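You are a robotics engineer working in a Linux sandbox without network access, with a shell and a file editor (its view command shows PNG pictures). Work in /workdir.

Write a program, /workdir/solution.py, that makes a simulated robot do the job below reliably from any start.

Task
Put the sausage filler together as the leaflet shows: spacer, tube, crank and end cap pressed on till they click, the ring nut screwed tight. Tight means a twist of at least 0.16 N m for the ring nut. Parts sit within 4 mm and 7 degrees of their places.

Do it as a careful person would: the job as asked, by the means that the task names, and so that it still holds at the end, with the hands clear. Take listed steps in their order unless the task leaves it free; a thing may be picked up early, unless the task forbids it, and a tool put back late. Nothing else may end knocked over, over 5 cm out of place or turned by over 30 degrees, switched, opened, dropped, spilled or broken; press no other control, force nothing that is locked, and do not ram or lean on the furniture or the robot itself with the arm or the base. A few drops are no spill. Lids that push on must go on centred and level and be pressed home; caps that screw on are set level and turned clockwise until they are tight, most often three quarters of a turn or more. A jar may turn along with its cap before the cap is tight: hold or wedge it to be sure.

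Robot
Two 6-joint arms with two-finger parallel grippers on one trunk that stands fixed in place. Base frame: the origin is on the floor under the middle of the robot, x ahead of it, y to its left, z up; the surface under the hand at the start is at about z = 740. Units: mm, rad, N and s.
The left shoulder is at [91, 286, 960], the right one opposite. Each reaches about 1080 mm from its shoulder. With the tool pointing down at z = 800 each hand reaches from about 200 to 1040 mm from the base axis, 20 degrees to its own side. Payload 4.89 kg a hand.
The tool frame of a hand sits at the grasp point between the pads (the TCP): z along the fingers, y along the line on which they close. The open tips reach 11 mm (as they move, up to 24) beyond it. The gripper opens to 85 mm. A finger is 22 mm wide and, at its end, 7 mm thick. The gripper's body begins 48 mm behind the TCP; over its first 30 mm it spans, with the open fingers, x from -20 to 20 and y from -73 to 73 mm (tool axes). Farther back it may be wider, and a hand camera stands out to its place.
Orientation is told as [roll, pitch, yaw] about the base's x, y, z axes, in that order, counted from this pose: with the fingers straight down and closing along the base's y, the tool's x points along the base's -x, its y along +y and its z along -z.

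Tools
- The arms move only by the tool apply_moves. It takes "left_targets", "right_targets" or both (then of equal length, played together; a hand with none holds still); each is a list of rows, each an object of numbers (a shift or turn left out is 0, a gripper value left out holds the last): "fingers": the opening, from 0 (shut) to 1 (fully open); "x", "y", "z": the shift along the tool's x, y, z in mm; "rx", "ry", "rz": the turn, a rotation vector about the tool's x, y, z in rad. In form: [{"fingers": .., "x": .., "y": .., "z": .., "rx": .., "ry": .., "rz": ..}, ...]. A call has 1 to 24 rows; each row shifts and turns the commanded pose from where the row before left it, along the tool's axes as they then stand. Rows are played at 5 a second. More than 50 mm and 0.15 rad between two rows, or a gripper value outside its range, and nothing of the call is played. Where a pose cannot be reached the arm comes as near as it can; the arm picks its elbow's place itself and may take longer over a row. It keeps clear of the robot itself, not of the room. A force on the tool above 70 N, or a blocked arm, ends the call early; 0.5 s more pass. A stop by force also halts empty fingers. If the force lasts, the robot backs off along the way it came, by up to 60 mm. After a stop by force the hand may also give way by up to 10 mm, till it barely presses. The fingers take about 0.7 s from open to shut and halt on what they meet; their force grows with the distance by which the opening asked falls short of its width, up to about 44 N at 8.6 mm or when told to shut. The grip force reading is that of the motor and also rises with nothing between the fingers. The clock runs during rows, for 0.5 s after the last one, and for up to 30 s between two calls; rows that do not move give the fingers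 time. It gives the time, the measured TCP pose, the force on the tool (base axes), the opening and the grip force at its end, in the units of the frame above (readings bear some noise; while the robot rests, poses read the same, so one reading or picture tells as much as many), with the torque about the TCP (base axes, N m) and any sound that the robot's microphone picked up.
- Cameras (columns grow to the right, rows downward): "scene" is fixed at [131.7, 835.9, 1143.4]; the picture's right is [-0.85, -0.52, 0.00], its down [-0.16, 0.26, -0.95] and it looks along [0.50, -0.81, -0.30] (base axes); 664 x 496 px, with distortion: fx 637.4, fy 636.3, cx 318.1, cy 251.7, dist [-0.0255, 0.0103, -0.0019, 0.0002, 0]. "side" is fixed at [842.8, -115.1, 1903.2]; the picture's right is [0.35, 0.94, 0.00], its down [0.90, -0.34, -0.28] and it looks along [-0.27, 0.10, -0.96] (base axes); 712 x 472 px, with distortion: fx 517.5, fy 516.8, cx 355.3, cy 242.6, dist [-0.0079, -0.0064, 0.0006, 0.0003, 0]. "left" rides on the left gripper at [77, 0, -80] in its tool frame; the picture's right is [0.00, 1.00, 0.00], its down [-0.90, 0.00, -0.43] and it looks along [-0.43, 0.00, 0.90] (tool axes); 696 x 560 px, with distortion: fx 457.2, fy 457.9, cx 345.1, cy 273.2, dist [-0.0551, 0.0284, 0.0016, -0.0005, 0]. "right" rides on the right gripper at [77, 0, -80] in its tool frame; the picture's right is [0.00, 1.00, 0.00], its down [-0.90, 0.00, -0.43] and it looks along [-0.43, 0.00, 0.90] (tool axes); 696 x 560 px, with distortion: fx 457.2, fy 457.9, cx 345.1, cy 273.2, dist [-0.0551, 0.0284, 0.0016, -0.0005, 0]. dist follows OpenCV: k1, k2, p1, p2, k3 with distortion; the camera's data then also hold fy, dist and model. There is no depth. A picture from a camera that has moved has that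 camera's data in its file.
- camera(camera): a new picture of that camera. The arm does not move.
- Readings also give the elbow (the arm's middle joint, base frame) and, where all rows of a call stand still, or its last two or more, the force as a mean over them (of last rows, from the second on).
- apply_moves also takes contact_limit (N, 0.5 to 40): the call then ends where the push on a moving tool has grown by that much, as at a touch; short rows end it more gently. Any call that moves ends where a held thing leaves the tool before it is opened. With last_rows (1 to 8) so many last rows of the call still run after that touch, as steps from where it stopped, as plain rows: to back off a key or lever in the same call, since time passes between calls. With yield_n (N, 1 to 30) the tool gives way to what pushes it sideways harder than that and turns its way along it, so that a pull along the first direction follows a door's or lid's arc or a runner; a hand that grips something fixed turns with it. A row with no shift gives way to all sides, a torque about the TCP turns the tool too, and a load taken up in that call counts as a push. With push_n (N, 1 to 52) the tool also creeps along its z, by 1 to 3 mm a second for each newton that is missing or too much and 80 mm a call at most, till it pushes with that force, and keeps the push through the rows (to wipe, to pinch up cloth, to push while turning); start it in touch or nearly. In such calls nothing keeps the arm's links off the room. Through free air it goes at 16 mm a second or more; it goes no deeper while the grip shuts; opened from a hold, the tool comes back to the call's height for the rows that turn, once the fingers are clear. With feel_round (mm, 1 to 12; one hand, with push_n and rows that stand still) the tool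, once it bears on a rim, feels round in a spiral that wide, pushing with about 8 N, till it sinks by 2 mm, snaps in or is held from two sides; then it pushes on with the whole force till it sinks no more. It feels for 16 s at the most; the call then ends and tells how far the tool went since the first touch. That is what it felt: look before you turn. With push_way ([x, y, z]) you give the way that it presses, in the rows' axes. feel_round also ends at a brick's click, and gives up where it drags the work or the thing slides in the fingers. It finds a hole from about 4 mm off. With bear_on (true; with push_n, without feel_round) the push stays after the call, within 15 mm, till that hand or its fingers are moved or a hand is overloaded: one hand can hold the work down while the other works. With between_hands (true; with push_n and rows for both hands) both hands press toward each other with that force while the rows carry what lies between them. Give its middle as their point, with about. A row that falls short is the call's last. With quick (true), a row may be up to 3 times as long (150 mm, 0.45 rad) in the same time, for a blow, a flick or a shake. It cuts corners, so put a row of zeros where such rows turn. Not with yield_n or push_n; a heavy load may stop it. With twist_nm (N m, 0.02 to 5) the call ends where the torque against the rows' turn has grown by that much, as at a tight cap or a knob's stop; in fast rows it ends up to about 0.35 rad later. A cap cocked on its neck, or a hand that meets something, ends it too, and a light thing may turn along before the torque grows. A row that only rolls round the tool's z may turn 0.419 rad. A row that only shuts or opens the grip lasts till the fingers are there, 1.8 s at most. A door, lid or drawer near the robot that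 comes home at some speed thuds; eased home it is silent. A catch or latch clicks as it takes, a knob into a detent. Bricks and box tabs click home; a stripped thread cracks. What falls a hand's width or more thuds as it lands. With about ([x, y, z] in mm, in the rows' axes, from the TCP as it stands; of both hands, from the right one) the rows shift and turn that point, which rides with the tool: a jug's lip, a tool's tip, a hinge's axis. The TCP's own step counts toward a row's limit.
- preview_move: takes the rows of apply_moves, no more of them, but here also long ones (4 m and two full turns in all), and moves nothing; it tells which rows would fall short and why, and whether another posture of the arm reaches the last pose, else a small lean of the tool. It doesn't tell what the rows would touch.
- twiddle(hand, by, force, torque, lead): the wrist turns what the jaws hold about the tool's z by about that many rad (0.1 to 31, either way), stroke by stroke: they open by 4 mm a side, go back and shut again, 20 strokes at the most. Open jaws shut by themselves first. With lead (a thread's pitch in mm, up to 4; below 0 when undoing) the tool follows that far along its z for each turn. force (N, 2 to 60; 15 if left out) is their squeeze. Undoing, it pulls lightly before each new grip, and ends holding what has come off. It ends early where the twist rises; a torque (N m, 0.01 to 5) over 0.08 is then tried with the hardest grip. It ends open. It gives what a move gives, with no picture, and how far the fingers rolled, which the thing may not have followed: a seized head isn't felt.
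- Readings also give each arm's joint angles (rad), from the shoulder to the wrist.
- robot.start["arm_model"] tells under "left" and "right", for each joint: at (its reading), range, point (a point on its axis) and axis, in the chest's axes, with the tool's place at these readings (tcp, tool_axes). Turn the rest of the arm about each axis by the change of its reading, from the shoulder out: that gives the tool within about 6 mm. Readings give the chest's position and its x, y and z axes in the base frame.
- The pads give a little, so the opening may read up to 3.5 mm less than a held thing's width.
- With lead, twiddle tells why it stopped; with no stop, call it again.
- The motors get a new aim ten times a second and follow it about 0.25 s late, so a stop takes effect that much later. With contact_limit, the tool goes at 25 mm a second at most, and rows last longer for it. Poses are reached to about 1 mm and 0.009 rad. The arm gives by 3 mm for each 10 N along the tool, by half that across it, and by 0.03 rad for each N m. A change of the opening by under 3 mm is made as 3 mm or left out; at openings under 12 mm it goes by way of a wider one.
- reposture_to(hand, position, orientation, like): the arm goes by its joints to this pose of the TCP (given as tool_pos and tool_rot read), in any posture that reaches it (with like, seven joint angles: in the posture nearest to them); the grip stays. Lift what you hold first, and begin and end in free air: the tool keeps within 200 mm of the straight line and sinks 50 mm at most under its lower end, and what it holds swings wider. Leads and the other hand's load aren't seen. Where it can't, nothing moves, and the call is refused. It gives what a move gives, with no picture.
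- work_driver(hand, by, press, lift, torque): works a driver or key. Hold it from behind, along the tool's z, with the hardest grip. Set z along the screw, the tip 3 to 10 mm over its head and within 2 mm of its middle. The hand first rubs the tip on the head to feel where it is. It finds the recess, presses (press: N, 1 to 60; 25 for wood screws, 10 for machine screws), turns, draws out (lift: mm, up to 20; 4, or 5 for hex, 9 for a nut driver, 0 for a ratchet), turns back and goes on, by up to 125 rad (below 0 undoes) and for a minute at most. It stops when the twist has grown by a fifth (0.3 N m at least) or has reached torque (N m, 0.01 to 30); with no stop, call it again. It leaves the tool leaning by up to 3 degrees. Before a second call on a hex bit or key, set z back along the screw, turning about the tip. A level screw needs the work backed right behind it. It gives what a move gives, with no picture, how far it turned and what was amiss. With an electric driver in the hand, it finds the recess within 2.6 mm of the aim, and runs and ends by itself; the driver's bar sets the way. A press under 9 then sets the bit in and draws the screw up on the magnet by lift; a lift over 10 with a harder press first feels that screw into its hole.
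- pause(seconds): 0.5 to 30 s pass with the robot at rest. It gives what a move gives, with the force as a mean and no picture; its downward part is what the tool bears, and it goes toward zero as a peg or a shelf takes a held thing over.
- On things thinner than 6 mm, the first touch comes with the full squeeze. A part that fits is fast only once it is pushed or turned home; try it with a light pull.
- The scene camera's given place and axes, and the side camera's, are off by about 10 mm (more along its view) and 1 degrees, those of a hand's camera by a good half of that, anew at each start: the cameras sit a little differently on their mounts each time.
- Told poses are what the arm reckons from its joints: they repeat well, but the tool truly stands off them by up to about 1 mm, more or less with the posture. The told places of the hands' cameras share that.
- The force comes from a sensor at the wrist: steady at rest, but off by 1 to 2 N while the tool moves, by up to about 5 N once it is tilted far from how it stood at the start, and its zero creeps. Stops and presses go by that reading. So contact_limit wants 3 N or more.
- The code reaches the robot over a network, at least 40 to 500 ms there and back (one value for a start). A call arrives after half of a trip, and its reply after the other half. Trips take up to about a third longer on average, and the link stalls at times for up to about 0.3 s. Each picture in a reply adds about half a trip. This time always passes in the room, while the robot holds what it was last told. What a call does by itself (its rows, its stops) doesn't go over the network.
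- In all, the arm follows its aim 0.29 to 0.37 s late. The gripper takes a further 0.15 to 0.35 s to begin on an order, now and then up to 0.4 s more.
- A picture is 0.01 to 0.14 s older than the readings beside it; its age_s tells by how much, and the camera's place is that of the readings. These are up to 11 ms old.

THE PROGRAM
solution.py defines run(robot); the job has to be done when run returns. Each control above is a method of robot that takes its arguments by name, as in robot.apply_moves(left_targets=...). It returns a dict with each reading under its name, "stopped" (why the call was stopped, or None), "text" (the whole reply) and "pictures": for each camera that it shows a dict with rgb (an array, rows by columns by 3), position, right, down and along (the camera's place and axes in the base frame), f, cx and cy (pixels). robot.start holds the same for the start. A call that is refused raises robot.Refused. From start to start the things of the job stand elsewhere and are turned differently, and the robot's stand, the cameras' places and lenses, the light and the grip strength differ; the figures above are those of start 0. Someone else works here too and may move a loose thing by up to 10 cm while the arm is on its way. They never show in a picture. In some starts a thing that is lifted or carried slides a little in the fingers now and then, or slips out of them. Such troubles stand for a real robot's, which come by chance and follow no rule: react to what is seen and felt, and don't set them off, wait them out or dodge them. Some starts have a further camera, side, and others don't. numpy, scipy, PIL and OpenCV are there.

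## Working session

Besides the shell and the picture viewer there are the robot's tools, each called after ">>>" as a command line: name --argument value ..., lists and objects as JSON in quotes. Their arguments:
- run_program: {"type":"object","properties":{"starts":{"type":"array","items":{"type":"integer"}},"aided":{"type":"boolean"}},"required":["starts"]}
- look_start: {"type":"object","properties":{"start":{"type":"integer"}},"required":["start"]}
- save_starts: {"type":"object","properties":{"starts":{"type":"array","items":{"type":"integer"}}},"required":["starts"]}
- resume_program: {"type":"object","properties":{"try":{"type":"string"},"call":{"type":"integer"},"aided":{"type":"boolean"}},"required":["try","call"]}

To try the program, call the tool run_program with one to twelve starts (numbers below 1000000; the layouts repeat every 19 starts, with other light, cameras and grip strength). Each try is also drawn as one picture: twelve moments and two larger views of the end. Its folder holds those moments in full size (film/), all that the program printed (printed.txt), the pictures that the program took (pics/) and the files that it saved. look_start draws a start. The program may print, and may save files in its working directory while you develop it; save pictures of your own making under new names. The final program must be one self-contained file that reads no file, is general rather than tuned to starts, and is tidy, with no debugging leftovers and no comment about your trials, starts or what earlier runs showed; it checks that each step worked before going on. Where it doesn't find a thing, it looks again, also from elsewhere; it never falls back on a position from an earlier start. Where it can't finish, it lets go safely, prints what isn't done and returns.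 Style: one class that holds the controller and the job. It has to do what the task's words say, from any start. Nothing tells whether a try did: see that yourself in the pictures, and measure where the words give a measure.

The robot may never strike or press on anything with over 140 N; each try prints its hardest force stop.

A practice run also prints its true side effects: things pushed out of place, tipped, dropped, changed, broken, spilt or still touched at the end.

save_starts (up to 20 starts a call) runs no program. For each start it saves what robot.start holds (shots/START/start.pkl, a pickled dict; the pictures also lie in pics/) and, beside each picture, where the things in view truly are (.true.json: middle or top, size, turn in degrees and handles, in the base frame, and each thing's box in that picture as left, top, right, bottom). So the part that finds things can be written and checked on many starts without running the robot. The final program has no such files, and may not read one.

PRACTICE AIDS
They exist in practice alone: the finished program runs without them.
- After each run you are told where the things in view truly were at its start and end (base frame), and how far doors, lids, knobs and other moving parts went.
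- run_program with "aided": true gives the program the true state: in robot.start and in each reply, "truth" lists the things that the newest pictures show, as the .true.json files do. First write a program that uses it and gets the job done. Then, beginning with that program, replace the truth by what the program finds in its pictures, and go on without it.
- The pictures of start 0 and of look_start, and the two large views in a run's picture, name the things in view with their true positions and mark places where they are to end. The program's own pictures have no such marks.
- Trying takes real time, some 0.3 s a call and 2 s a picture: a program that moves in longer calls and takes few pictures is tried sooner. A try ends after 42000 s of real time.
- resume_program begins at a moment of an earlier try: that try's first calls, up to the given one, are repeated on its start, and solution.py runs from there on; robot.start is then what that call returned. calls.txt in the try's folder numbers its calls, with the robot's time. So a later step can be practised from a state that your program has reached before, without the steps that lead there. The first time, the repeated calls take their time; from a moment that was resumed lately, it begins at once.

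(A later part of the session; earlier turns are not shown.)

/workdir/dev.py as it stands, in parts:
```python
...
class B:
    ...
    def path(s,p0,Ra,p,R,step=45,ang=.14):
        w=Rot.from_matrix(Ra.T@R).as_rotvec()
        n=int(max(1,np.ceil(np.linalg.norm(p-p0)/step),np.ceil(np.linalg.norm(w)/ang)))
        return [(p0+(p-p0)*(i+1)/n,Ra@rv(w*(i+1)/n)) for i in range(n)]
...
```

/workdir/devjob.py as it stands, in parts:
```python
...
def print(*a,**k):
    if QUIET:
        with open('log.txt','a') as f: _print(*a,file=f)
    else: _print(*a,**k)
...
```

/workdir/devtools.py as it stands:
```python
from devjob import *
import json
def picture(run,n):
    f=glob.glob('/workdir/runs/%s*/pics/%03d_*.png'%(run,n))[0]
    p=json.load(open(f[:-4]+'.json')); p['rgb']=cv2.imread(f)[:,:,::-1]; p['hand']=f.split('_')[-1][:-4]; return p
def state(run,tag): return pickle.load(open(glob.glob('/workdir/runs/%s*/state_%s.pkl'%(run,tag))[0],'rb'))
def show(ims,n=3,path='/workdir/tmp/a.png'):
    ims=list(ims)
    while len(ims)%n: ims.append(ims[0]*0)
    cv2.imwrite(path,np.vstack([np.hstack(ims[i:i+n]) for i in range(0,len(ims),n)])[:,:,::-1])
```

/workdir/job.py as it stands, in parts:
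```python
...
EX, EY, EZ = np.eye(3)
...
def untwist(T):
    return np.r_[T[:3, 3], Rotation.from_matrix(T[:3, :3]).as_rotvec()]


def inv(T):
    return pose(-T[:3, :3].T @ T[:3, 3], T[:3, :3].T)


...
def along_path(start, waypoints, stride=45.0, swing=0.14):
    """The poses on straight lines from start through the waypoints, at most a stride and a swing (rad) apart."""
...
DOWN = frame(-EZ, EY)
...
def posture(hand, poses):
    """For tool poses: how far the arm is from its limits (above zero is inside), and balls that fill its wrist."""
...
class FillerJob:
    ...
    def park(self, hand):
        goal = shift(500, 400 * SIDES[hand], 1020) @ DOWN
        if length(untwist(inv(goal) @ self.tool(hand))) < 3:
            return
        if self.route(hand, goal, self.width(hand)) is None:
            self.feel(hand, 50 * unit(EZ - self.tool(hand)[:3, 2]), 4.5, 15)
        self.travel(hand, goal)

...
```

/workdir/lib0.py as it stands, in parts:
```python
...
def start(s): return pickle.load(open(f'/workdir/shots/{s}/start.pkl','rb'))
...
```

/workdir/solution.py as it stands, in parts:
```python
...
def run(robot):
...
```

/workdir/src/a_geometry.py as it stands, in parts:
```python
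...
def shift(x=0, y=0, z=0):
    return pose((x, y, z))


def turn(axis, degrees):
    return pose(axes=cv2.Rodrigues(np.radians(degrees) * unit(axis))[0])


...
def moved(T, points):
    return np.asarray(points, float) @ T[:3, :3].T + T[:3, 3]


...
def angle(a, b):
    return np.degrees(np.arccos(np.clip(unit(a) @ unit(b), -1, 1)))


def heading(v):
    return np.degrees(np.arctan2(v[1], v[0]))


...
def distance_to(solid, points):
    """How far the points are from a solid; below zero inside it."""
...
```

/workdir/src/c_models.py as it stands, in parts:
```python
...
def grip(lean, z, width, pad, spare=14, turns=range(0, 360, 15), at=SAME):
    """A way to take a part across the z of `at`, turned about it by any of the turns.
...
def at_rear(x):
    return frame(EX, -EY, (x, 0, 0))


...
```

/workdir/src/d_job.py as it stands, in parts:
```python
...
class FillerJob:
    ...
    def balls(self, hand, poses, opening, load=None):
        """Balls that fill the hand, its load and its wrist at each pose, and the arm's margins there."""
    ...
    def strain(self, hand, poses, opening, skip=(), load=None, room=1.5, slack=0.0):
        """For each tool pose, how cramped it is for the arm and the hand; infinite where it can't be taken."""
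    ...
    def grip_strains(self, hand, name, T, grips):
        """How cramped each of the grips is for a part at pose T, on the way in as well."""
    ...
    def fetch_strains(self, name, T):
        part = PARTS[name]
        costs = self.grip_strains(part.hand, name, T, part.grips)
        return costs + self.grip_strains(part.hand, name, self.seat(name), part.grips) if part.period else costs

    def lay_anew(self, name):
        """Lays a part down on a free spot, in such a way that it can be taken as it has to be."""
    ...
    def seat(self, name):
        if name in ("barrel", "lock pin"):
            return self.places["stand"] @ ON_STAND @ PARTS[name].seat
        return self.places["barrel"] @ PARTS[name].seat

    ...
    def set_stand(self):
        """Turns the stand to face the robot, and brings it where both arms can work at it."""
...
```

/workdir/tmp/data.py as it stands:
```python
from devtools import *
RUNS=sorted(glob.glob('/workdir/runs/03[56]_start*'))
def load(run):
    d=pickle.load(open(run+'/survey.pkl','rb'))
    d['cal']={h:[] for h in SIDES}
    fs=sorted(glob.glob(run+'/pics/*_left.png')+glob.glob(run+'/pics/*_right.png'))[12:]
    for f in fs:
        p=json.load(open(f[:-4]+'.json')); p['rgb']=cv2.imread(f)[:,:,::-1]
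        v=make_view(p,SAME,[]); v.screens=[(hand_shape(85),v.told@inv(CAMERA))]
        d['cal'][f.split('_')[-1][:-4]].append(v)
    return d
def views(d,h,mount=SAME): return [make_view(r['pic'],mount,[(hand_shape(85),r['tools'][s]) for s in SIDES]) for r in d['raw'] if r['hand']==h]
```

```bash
s=s.replace("NECK = shift(x=4)\n","LABEL = [(x, -44, 14) for x in range(-45, 45)]\nNECK = shift(x=4)\n")
open('/workdir/src/c_models.py','w').write(s)
s=open('/workdir/src/a_geometry.py').read()
s=s.replace("from scipy.spatial.transform","from scipy.spatial import cKDTree\nfrom scipy.spatial.transform")
open('/workdir/src/a_geometry.py','w').write(s)
E
./build.sh
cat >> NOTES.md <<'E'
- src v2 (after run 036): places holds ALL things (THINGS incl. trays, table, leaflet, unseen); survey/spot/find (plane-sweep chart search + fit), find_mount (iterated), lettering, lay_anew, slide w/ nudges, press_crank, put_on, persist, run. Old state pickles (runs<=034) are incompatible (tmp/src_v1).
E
cat > tmp/t6.py <<'E'
sys=__import__('sys'); sys.path.insert(0,'/workdir/tmp')
from data import *
import devjob; job.fit=devjob._fit
M=pickle.load(open('tmp/mounts.pkl','rb'))
class R: start=pickle.load(open('/workdir/shots/0/start.pkl','rb'))
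def one(run):
    d=load(run); t=d['truth']; t0=time.time(); j=FillerJob(R); line=run[-2:]
    log=[]; f0=j.fit_on_table
    def f(name,*a): r=f0(name,*a); log.append((name,r.share,moved(r.pose,THINGS[name].middle))); return r
    j.fit_on_table=f
    V={h:views(d,h) for h in SIDES}
    def go(n):
        nonlocal line
        h=THINGS[n].hand or 'left'; log.clear(); T=j.spot(n,h,V[h])
        sh=sorted(log,key=lambda l:-l[1]); wrong=[l[1] for l in sh if length(l[2]-sh[0][2])>8]
        e=length(sh[0][2][:2]-t[n]['centre'][:2]) if n in t else -1
        line+=' %s%s%d%s/%.0f'%(n.split()[0][:3],'!' if T is None else ':',100*sh[0][1],'(%d)'%(100*wrong[0]) if wrong else '',e)
        if T is not None:
            j.places[n]=T
            if n in PARTS and n not in CRADLED and abs(angle(T[:3,2],EZ)-t[n]['tilt'])>1: line+='[t%.0f~%d]'%(angle(T[:3,2],EZ),t[n]['tilt'])
    for n in (*TRAYS,'stand'): go(n)
    j.mounts=M[run]; j.places['stand']=true_pose('stand',t['stand'])
    for n in (*TRAYS,*CRADLED,"hopper","spacer","ring nut","thrust collar","end cap","pusher","tube","crank"): go(n)
    return run,j.places,line+' %.0fs'%(time.time()-t0)
import multiprocessing as mp
cv2.setNumThreads(1); out={}
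for run,p,line in mp.Pool(2).imap(one,RUNS): print(line); out[run]=p
pickle.dump(out,open('tmp/places.pkl','wb'))
E
time OMP_NUM_THREADS=1 ./py tmp/t6.py
```

```text
19 gre:62/12 ora:65/8 sta:58/7 gre:73/3 ora:69/2 loc:48/2 aug:64/1 bar:80/1 hop:74/1 spa:83/2 rin:82/2 thr:83/1 end:75/1 pus:66/1 tub:80/1 cra:74(50)/1 10s
20 gre:75/3 ora:55/12 sta:72/1 gre:72/5 ora:65/3 loc:59/4 aug:59/3 bar:84/0 hop:82/1 spa:89/1 rin:83/1 thr:86/1 end:80/1 pus:76/1 tub:90/1 cra:80/0 10s
21 gre:77/6 ora:65/7 sta:66/4 gre:78/3 ora:64/1 loc:61/2 aug:58/2 bar:82/1 hop:85/1 spa:89/1 rin:85/1 thr:85/1 end:79/1 pus:79/1 tub:86/1 cra:72(52)/2 10s
22 gre:76/4 ora:50(47)/10 sta:74/5 gre:75/2 ora:65(53)/1 loc:60/1 aug:64/3 bar:77/1 hop:82/1 spa:86/1[t9~11] rin:84/0 thr:81/1 end:72/0 pus:71/1 tub:83(60)/1 cra:78/1 11s
23 gre:72/7 ora:59/6 sta:62/8 gre:74/1 ora:61/1 loc:48/1 aug:55/2 bar:80/2 hop:79/1 spa:89/0 rin:87/1 thr:81/2 end:78/1 pus:72/2 tub:85/1 cra:83/2 9s
24 gre:77/1 ora:67/5 sta:79/3 gre:81/1 ora:74/1 loc:65/1 aug:72/1 bar:78/0 hop:78/1 spa:88/0 rin:85/1 thr:83/1 end:74/1 pus:73/1 tub:86/0 cra:74/0 9s
25 gre:72/5 ora:64/4 sta:71/5 gre:75/2 ora:61/3 loc:65/1 aug:66/3 bar:70/1 hop:71/2 spa:81/3 rin:83/2 thr:74/1 end:67/1 pus:69/0 tub:77/3 cra:67/1 9s
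26 gre:74/3 ora:76/13 sta:69/3 gre:76/1 ora:77/2 loc:55/1 aug:55/2 bar:83/2 hop:83/1 spa:78/1 rin:85/1 thr:85/2 end:84/2 pus:79/2 tub:79/1 cra:74(58)/1 9s
27 gre:67/1 ora:61/8 sta:66/4 gre:83/2 ora:70/1 loc:70/2 aug:70/3 bar:80/1 hop:84/1 spa:86/2 rin:86/2 thr:84/1 end:76/1 pus:73/1 tub:89/2 cra:81(40)/1 10s
28 gre:80/5 ora:61/8 sta:57/4 gre:80/2 ora:63/1 loc:70/1 aug:73/1 bar:80/0 hop:80/0 spa:86/1 rin:84/1 thr:81/0 end:81/1 pus:75/1 tub:84/1 cra:71/2 10s
29 gre:57/10 ora:65/6 sta:61/7 gre:72/1 ora:72/2 loc:60/1 aug:57/1 bar:78/1 hop:76/1 spa:76/2 rin:81/1 thr:83/1 end:76/1 pus:74/1 tub:74/1 cra:69(55)/3 11s
30 gre:59/9 ora:65/6 sta:67/5 gre:77/1 ora:67/1 loc:67/1 aug:70/1 bar:79/1 hop:80/1 spa:81/0 rin:85/1 thr:78/2 end:78/1 pus:70/1 tub:74/1 cra:71(59)/3 10s
31 gre:79/5 ora:59/2 sta:59/9 gre:77/2 ora:65/1 loc:59/2 aug:64/3 bar:78/1 hop:75/1 spa:86/1 rin:84/1 thr:80/1 end:78/0 pus:66/1 tub:87/2 cra:66(47)/1 10s
32 gre:74/4 ora:64/2 sta:65/3 gre:78/2 ora:67/1 loc:56/1 aug:71/1 bar:80/1 hop:81/1 spa:86/1 rin:86/2 thr:85/0 end:81/0 pus:77/1 tub:87/1 cra:72(62)/1 10s
33 gre:69/5 ora:68/10 sta:57/7 gre:70/2 ora:70/3 loc:54/2 aug:54/2 bar:76/2 hop:73/1 spa:84/1 rin:85/1 thr:81/1 end:75/1 pus:78/1 tub:80(46)/1[t95~94] cra:80(44)/2 11s
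34 gre:68/5 ora:67(59)/5 sta:67/2 gre:75/2 ora:69(59)/1 loc:65/0 aug:69/1 bar:79/1 hop:80/1 spa:84/0 rin:86/1 thr:81/1 end:72/1 pus:66/1 tub:84/1 cra:67(50)/1 11s
35 gre:69/2 ora:62/6 sta:67/3 gre:83/2 ora:63/2 loc:66/1 aug:69/1 bar:74/0 hop:70/0 spa:86/1 rin:87/1 thr:79/1 end:72/0 pus:68/1 tub:85/0 cra:65/4 10s
36 gre:82/6 ora:75/4 sta:74/5 gre:84/2 ora:74/1 loc:67/2 aug:76/3 bar:78/0 hop:72/1 spa:88/2 rin:85/2 thr:79/1 end:72/1 pus:66/1 tub:83/2 cra:74(50)/1 10s
37 gre:66/7 ora:61/7 sta:56/7 gre:72/1 ora:64/2 loc:62/1 aug:65/1 bar:72/2 hop:72/3 spa:79/1 rin:72/2 thr:75/2 end:77/2 pus:72/2 tub:75/1 cra:53(51)/5 11s
real	1m42.914s
user	3m13.980s
sys	0m1.928s
```

```bash
cd /workdir && cat > tmp/t7.py <<'E'
sys=__import__('sys'); sys.path.insert(0,'/workdir/tmp')
from data import *
P=pickle.load(open('tmp/places.pkl','rb'))
class R: start=pickle.load(open('/workdir/shots/0/start.pkl','rb'))
class Mock(FillerJob):
    def tool(s,h): return shift(500,400*SIDES[h],1020)@DOWN
    def take(s,h,n,g): s.g=g
    def set_down(s,h,T): s.T=T; s.h=h
    def calibrate(s,h): pass
def one(run):
    j=Mock(R); j.places=dict(P[run]); del j.places['unseen']; line=run[-2:]; t0=time.time()
    j.places["leaflet"]=shift(max(j.places[n][0,3] for n in TRAYS)+205,0,TABLE)
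    try: j.set_stand(); line+=' stand %s%.0f'%(j.h[0],j.grip_strains(j.h,'stand',j.places['stand'],[j.g])[0]); j.places['stand']=j.T
    except Trouble: return line+' STAND'
    for n in list(PARTS)[1:]:
        p=PARTS[n]; c=j.fetch_strains(n,j.places[n]); line+=' %s:'%n[:3]
        if c.min()==np.inf:
            try:
                j.lay_anew(n); line+='(re %.0f+%.0f)'%(j.grip_strains(p.hand,n,j.places[n],[j.g])[0],j.grip_strains(p.hand,n,shift(z=1)@j.T,[j.g])[0]); j.places[n]=j.T; c=j.fetch_strains(n,j.T)
            except Trouble: line+='NONE'
        g=p.grips[np.argmin(c)]; del j.places[n]
        rolls=(0,) if p.period else range(0,360,10)
        k=sum(j.strain(p.hand,[j.seat(n)@turn(EZ,r)@shift(z=gap)@g.tool for r in rolls],g.width,slack=2) for gap in (p.stop+3,p.entry+30))
        line+='%.0f/%.0f'%(c.min(),k.min()); j.places[n]=j.seat(n)
        if n=='crank':
            B=j.places['barrel']
            poses=[B@grip(20,0,17,CORNER,at=shift(z=-6.5)@at_rear(x))[0].tool@turn(EZ,180) for x in (150,110,76)]
            line+=' push%s'%np.round(j.strain('right',poses,17,skip=('crank','auger','thrust collar'))).tolist()
    return line+' %.0fs'%(time.time()-t0)
import multiprocessing as mp
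for line in mp.Pool(2).imap(one,RUNS): print(line)
E
time OMP_NUM_THREADS=1 ./py tmp/t7.py
```

```text
19 stand l0 bar:0/0 loc:NONEinf/0 aug:0/0 spa:0/0 tub:1/0 rin:0/0 thr:0/0 cra:(re 1+0)1/0 push[0.0, 1.0, inf] end:0/0 hop:0/0 pus:0/0 3s
20 stand l0 bar:0/0 loc:NONEinf/0 aug:0/0 spa:0/0 tub:0/0 rin:1/0 thr:0/0 cra:NONEinf/0 push[0.0, 1.0, 1.0] end:0/0 hop:0/0 pus:0/0 2s
21 stand l1 bar:1/0 loc:1/0 aug:0/0 spa:0/0 tub:1/0 rin:0/0 thr:0/0 cra:NONEinf/0 push[0.0, 1.0, 1.0] end:0/0 hop:0/0 pus:0/0 2s
22 stand l0 bar:1/0 loc:0/0 aug:0/0 spa:0/0 tub:4/0 rin:1/0 thr:0/0 cra:(re 0+0)1/0 push[0.0, 1.0, 1.0] end:0/0 hop:0/0 pus:0/0 3s
23 stand l0 bar:0/0 loc:NONEinf/0 aug:0/0 spa:0/0 tub:1/0 rin:1/0 thr:0/0 cra:1/0 push[0.0, 1.0, 1.0] end:0/0 hop:0/0 pus:0/0 1s
24 stand r0 bar:0/0 loc:1/0 aug:0/0 spa:0/0 tub:1/0 rin:0/0 thr:0/0 cra:(re 0+0)1/0 push[0.0, 0.0, 1.0] end:0/0 hop:0/0 pus:0/0 3s
25 stand r0 bar:1/0 loc:0/0 aug:1/0 spa:0/0 tub:1/0 rin:0/0 thr:1/0 cra:(re 0+0)1/0 push[0.0, 1.0, 1.0] end:0/0 hop:0/0 pus:0/0 3s
26 stand l1 bar:1/0 loc:0/0 aug:1/0 spa:1/0 tub:1/0 rin:1/0 thr:0/0 cra:(re 0+0)1/0 push[0.0, 1.0, 1.0] end:2/0 hop:0/0 pus:0/0 2s
27 stand r0 bar:0/0 loc:1/0 aug:0/0 spa:0/0 tub:0/0 rin:0/0 thr:0/0 cra:1/0 push[0.0, 0.0, 1.0] end:0/0 hop:0/0 pus:0/0 1s
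28 stand l0 bar:0/0 loc:1/0 aug:0/0 spa:0/0 tub:3/0 rin:0/0 thr:3/0 cra:NONEinf/0 push[0.0, 1.0, 1.0] end:0/0 hop:0/0 pus:0/0 2s
29 stand l0 bar:1/0 loc:NONEinf/0 aug:1/0 spa:0/0 tub:1/0 rin:0/0 thr:0/0 cra:NONEinf/0 push[1.0, 1.0, 1.0] end:0/0 hop:0/0 pus:0/0 2s
30 stand l0 bar:0/0 loc:2/0 aug:0/0 spa:0/0 tub:1/0 rin:0/0 thr:1/0 cra:(re 1+0)1/0 push[1.0, 1.0, 1.0] end:0/0 hop:0/0 pus:0/0 3s
31 stand l0 bar:0/0 loc:2/0 aug:0/0 spa:0/0 tub:0/0 rin:0/0 thr:1/0 cra:(re 1+0)1/0 push[0.0, 1.0, 1.0] end:0/0 hop:0/0 pus:0/0 2s
32 stand r0 bar:0/0 loc:NONEinf/0 aug:0/0 spa:0/0 tub:1/0 rin:0/0 thr:0/0 cra:NONEinf/0 push[0.0, 1.0, 1.0] end:0/0 hop:0/0 pus:0/0 2s
33 stand r0 bar:1/0 loc:1/0 aug:0/0 spa:0/0 tub:1/0 rin:1/0 thr:1/0 cra:1/0 push[0.0, 1.0, 1.0] end:0/0 hop:0/0 pus:0/0 1s
34 stand l0 bar:0/0 loc:NONEinf/0 aug:0/0 spa:0/0 tub:1/0 rin:0/0 thr:0/0 cra:(re 0+1)1/0 push[1.0, 1.0, 1.0] end:0/0 hop:0/0 pus:0/0 2s
35 stand r0 bar:0/0 loc:1/0 aug:1/0 spa:0/0 tub:1/0 rin:0/0 thr:0/0 cra:NONEinf/0 push[0.0, 0.0, 1.0] end:0/0 hop:0/0 pus:0/0 2s
36 stand r1 bar:1/0 loc:0/0 aug:1/0 spa:1/0 tub:1/0 rin:1/0 thr:1/0 cra:NONEinf/0 push[1.0, 1.0, 1.0] end:1/0 hop:0/0 pus:0/1 2s
37 stand r1 bar:1/0 loc:0/0 aug:1/0 spa:0/0 tub:NONEinf/0 rin:0/0 thr:0/0 cra:(re 1+1)1/0 push[0.0, 0.0, 0.0] end:1/0 hop:0/0 pus:0/0 3s
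real	0m21.012s
user	0m39.309s
sys	0m0.169s
```

```bash
cd /workdir && cat > tmp/mock.py <<'E'
sys=__import__('sys'); sys.path.insert(0,'/workdir/tmp')
from data import *
P=pickle.load(open('/workdir/tmp/places.pkl','rb'))
class R: start=pickle.load(open('/workdir/shots/0/start.pkl','rb'))
class Mock(FillerJob):
    def tool(s,h): return shift(500,400*SIDES[h],1020)@DOWN
    def take(s,h,n,g): s.g=g
    def set_down(s,h,T): s.T=T; s.h=h
    def calibrate(s,h): pass
def upto(start,name):
    j=Mock(R); j.places=dict(P[[r for r in RUNS if r.endswith(str(start))][0]]); del j.places['unseen']
    j.places["leaflet"]=shift(max(j.places[n][0,3] for n in TRAYS)+205,0,TABLE)
    j.set_stand(); j.places['stand']=j.T
    for n in list(PARTS)[1:list(PARTS).index(name)]: j.places[n]=j.seat(n)
    return j
def why(j,h,T,opening):
    b,m=j.balls(h,[T],opening); b=b[0]; out=[]
    if m.min()<0: out.append('arm%s'%m[0].round(1))
    for n,X in j.places.items():
        d=np.min([distance_to(s,moved(inv(X),b[:,:3])) for s in THINGS[n].bulk],0)-b[:,3]
        if d.min()<0: out.append('%s %.1f(r%.0f)'%(n,d.min(),b[np.argmin(d),3]))
    return ','.join(out) or 'ok'
E
cat > tmp/t8.py <<'E'
sys=__import__('sys'); sys.path.insert(0,'/workdir/tmp')
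from mock import *
for s in (19,20,23,29,32,34):
    j=upto(s,'lock pin'); g=PARTS['lock pin'].grips[0]; T=j.places['lock pin']
    print(s,moved(T,(0,0,33)),angle(T[:3,2],EZ).round(1),[why(j,'left',T@g.tool@shift(z=-b),g.opening) for b in (0,20,70)],why(j,'left',j.seat('lock pin')@g.tool,g.opening))
for s in (20,21,28,29,32,35,36):
    j=upto(s,'crank'); T=j.places['crank']
    print(s,moved(T,(36,0,20)),heading(T[:3,2]).round(),[why(j,'right',T@g.tool,g.opening) for g in PARTS['crank'].handles if (T@g.tool)[2,2]<0])
j=upto(37,'tube'); T=j.places['tube']
print(moved(T,(0,0,20)),heading(T[:3,2]).round(),[why(j,'left',T@g.tool,g.opening) for g in PARTS['tube'].grips if (T@g.tool)[2,2]<-.7])
j=upto(19,'end cap'); print(why(j,'right',j.places['barrel']@grip(20,0,17,CORNER,at=shift(z=-6.5)@at_rear(76))[0].tool@turn(EZ,180),17))
E
./py tmp/t8.py
```

```text
19 [547.52 224.71 764.25] 89.8 ['ok', 'ok', 'arm[13.5 -0.4  7.  11. ]'] stand -3.9(r3),barrel -3.4(r7)
20 [566.01 391.42 769.69] 90.2 ['arm[13.8 -0.6  6.8 10.4]', 'arm[14.  -0.9  6.8 10.3]', 'arm[14.6 -1.4  6.8 10.2]'] stand -3.9(r3),barrel -3.4(r7)
23 [567.68 280.54 769.26] 90.3 ['ok', 'arm[13.3 -0.2  7.  11.7]', 'arm[13.8 -0.7  7.  11.7]'] stand -3.9(r3),barrel -3.4(r7)
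29 [668.61 377.41 764.14] 90.2 ['ring nut -2.7(r7)', 'ok', 'ok'] stand -3.9(r3),barrel -3.4(r7)
32 [539.87 281.43 764.12] 90.1 ['arm[13.8 -0.6  7.  11.6]', 'arm[14.  -0.9  7.  11.6]', 'arm[14.5 -1.4  7.  11.5]'] stand -3.9(r3),barrel -3.4(r7)
34 [598.98 332.17 762.76] 90.4 ['ok', 'ok', 'arm[13.5 -0.4  6.9 11. ]'] stand -3.9(r3),barrel -3.4(r7)
20 [ 601.59 -160.08  757.37] -70.0 ['orange tray -5.0(r11),hopper -13.6(r27)', 'hopper -12.1(r27)', 'hopper -10.6(r27)', 'hopper -8.5(r27)', 'hopper -4.5(r27)', 'hopper -0.8(r27)']
21 [ 698.69 -195.69  757.37] -1.0 ['arm[-0.4 13.5  7.   0.5],orange tray -17.9(r27),pusher -4.1(r11)', 'arm[ 0.  13.1  6.9 -0.4],orange tray -17.8(r27),pusher -17.5(r45)', 'arm[ 0.3 12.8  6.7 -0.4],orange tray -18.2(r27),pusher -31.7(r45)', 'ok', 'arm[ 1.1 12.   7.  -0.3],pusher -9.9(r45)', 'arm[ 1.5 11.6  6.7 -0.5],pusher -21.4(r45)']
28 [ 648.11 -305.15  757.37] -59.0 ['hopper -19.4(r27)', 'hopper -16.6(r27),pusher -0.7(r45)', 'hopper -13.7(r27),pusher -21.2(r45)', 'hopper -17.5(r27)', 'hopper -12.9(r27)', 'hopper -6.6(r27),pusher -9.7(r45)']
29 [ 609.95 -266.19  757.37] -154.0 ['orange tray -0.3(r3)', 'ok', 'ok', 'orange tray -0.3(r3)', 'ok', 'ok']
32 [ 648.19 -225.48  757.37] 6.0 ['orange tray -0.5(r3)', 'arm[ 1.4 11.7  7.  -0.7]', 'arm[ 1.6 11.5  6.9 -0. ]', 'orange tray -0.4(r3)', 'arm[ 2.5 10.6  7.  -0.7]', 'arm[ 2.7 10.4  6.8 -0.1]']
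35 [ 560.45 -279.47  757.37] -166.0 ['arm[14.5 -1.4  5.3 10.5]', 'arm[14.4 -1.3  6.4 10.3]', 'arm[14.2 -1.   7.  10. ]', 'arm[14.  -0.9  5.7 10.3]', 'arm[14.  -0.9  6.7 10.3]', 'arm[13.8 -0.7  7.  10.1]']
36 [ 832.83 -303.04  757.37] 37.0 ['arm[-1.2 14.3  5.8 -0.2]', 'arm[-1.6 14.7  6.4  0.6],orange tray -0.1(r27)', 'arm[-2.2 15.3  6.7  1.5],orange tray -2.3(r27)', 'arm[-0.  13.1  6.   0.1]', 'arm[-0.6 13.7  6.6  0.9]', 'arm[-1.2 14.4  6.9  1.7]']
[792.66 176.74 764.31] -5.0 ['arm[ 2.1 11.   7.  -0.6]', 'arm[ 1.8 11.3  6.9 -0.4]', 'arm[ 1.6 11.6  6.5 -0.2]', 'green tray -0.8(r3)', 'green tray -3.6(r3)', 'arm[ 2.9 10.2  4.9 -0.1],green tray -3.4(r3)', 'arm[ 2.8 10.4  5.8 -0.4],green tray -0.5(r3)', 'arm[ 2.6 10.6  6.4 -0.6]', 'arm[ 2.3 10.8  6.8 -0.8]']
pusher -2.5(r25)
```

```bash
cd /workdir && python - <<'E'
import pickle
d=pickle.load(open('/workdir/shots/0/start.pkl','rb'))
m=d['arm_model']['left']
print({k:(v if k!='joints' else [j['range'] for j in v]) for k,v in m.items()} if isinstance(m,dict) else m)
E
cat > solution.py <<'E'
import sys; sys.path.insert(0,'/workdir')
from job import *
def run(robot):
    j=FillerJob(robot); j.park('left'); j.park('right')
    for x,y,z,lean in ((540,280,790,30),(500,330,790,30),(480,400,790,30),(450,400,790,30),(540,400,790,45),(540,400,800,65)):
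        goal=shift(x,y,z)@turn(EY,-lean)@DOWN
        poses=[j.aims['left'],*along_path(j.aims['left'],[goal],100,.5)]
        rows=[dict(zip(("x","y","z","rx","ry","rz"),map(float,untwist(inv(a)@b)))) for a,b in zip(poses,poses[1:])]
        r=robot.preview_move(left_targets=rows)
        print(x,y,z,lean,'stretch %.0f'%(280+40*posture('left',[goal])[0][0,1]),r['text'][:200].replace('\n',' '))
E
```

```text
{'at': [-0.22881, -0.22759, 0.0, 1.98671, 1.75877, 1.5701, -0.22881], 'range': [[-2.96706, 2.96706], [-1.65806, 1.95477], [0.0, 0.0], [0.03491, 2.86234], [-1.15192, 4.76475], [-2.96706, 2.96706], [-3.05433, 3.05433]], 'point': [[60.0, 420.0, 0.0], [91.3, 285.6, 0.0], [91.3, 285.6, 0.0], [-31.8, 391.4, 414.0], [343.3, 478.8, 340.7], [372.1, 355.1, 340.7], [469.4, 377.7, 240.6]], 'axis': [[0.0, 0.0, -1.0], [-0.2268, 0.974, 0.0], [0.0, 0.0, 0.0], [-0.2268, 0.974, 0.0], [0.2268, -0.974, 0.0], [0.974, 0.2268, -0.0003], [0.0001, 0.0008, 1.0]], 'slides': [False, False, False, False, False, False, False], 'tcp': [469.4, 377.6, 98.6], 'tool_axes': [[-1.0, 0.0001, 0.0001], [0.0001, 1.0, -0.0008], [-0.0001, -0.0008, -1.0]]}
```

>>> run_program --starts '[19]' --aided true

```text
start 19: the program ran to its end; ended at 6 s after 8 calls; force stops 0; side effects: none; picture: runs/037_start19/film.png
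truly, at the start (base frame, mm): filler stand middle [590.0, 46.0, 790.0], turned 91.0 degrees; filler barrel middle [745.0, -235.0, 807.0], turned -86.0 degrees; lock pin middle [549.0, 225.0, 763.0], turned -89.0 degrees; feed auger middle [745.0, 280.0, 767.0], turned 1.0 degrees; thrust collar middle [644.0, -367.0, 749.0], turned -90.0 degrees; feed hopper middle [653.0, -490.0, 764.0], turned -87.0 degrees; meat pusher middle [554.0, -220.0, 789.0], turned -106.0 degrees; star spacer middle [680.0, 475.0, 748.0], turned -104.0 degrees; sausage tube middle [638.0, 261.0, 761.0], turned -138.0 degrees; ring nut middle [553.0, 385.0, 759.0], turned 109.0 degrees; hand crank middle [640.0, -211.0, 756.0], turned 166.0 degrees; end cap middle [527.0, -381.0, 753.0], turned 144.0 degrees; green tray middle [641.0, 287.0, 754.0], turned -89.0 degrees; orange tray middle [658.0, -295.0, 755.0], turned -87.0 degrees; napkin middle [874.0, 576.0, 765.0], its own corners [[912.0, 621.0, 741.0], [751.0, 593.0, 748.0], [905.0, 506.0, 776.0], [996.0, 531.0, 742.0]], 21% lying open
truly, at the end (base frame, mm): filler stand middle [590.0, 46.0, 790.0], turned 91.0 degrees; filler barrel middle [745.0, -235.0, 807.0], turned -86.0 degrees; lock pin middle [549.0, 225.0, 763.0], turned -89.0 degrees; feed auger middle [745.0, 280.0, 767.0], turned 1.0 degrees; thrust collar middle [644.0, -367.0, 749.0], turned -90.0 degrees; feed hopper middle [653.0, -490.0, 764.0], turned -87.0 degrees; meat pusher middle [554.0, -220.0, 789.0], turned -106.0 degrees; star spacer middle [680.0, 475.0, 748.0], turned -104.0 degrees; sausage tube middle [638.0, 261.0, 761.0], turned -138.0 degrees; ring nut middle [553.0, 385.0, 759.0], turned 109.0 degrees; hand crank middle [640.0, -211.0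, 756.0], turned 166.0 degrees; end cap middle [527.0, -381.0, 753.0], turned 144.0 degrees; green tray middle [641.0, 287.0, 754.0], turned -89.0 degrees; orange tray middle [658.0, -295.0, 755.0], turned -87.0 degrees
540 280 790 30 stretch 275 every row is in reach
500 330 790 30 stretch 217 every row is in reach
480 400 790 30 stretch 180 every row is in reach
450 400 790 30 stretch 146 left hand would fall short: row 3 (row 3: the arm would meet the robot's body; short by 7.0 mm and 0.017 rad; no clear posture reaches the last pose from here; it does with the tool turned by [-0.157,
540 400 790 45 stretch 216 every row is in reach
540 400 800 65 stretch 231 left hand would fall short: row 3 (row 3: the arm would meet the robot's body; short by 6.0 mm and 0.035 rad; no clear posture reaches the last pose from here; it does with the tool turned by [-0.105,
```

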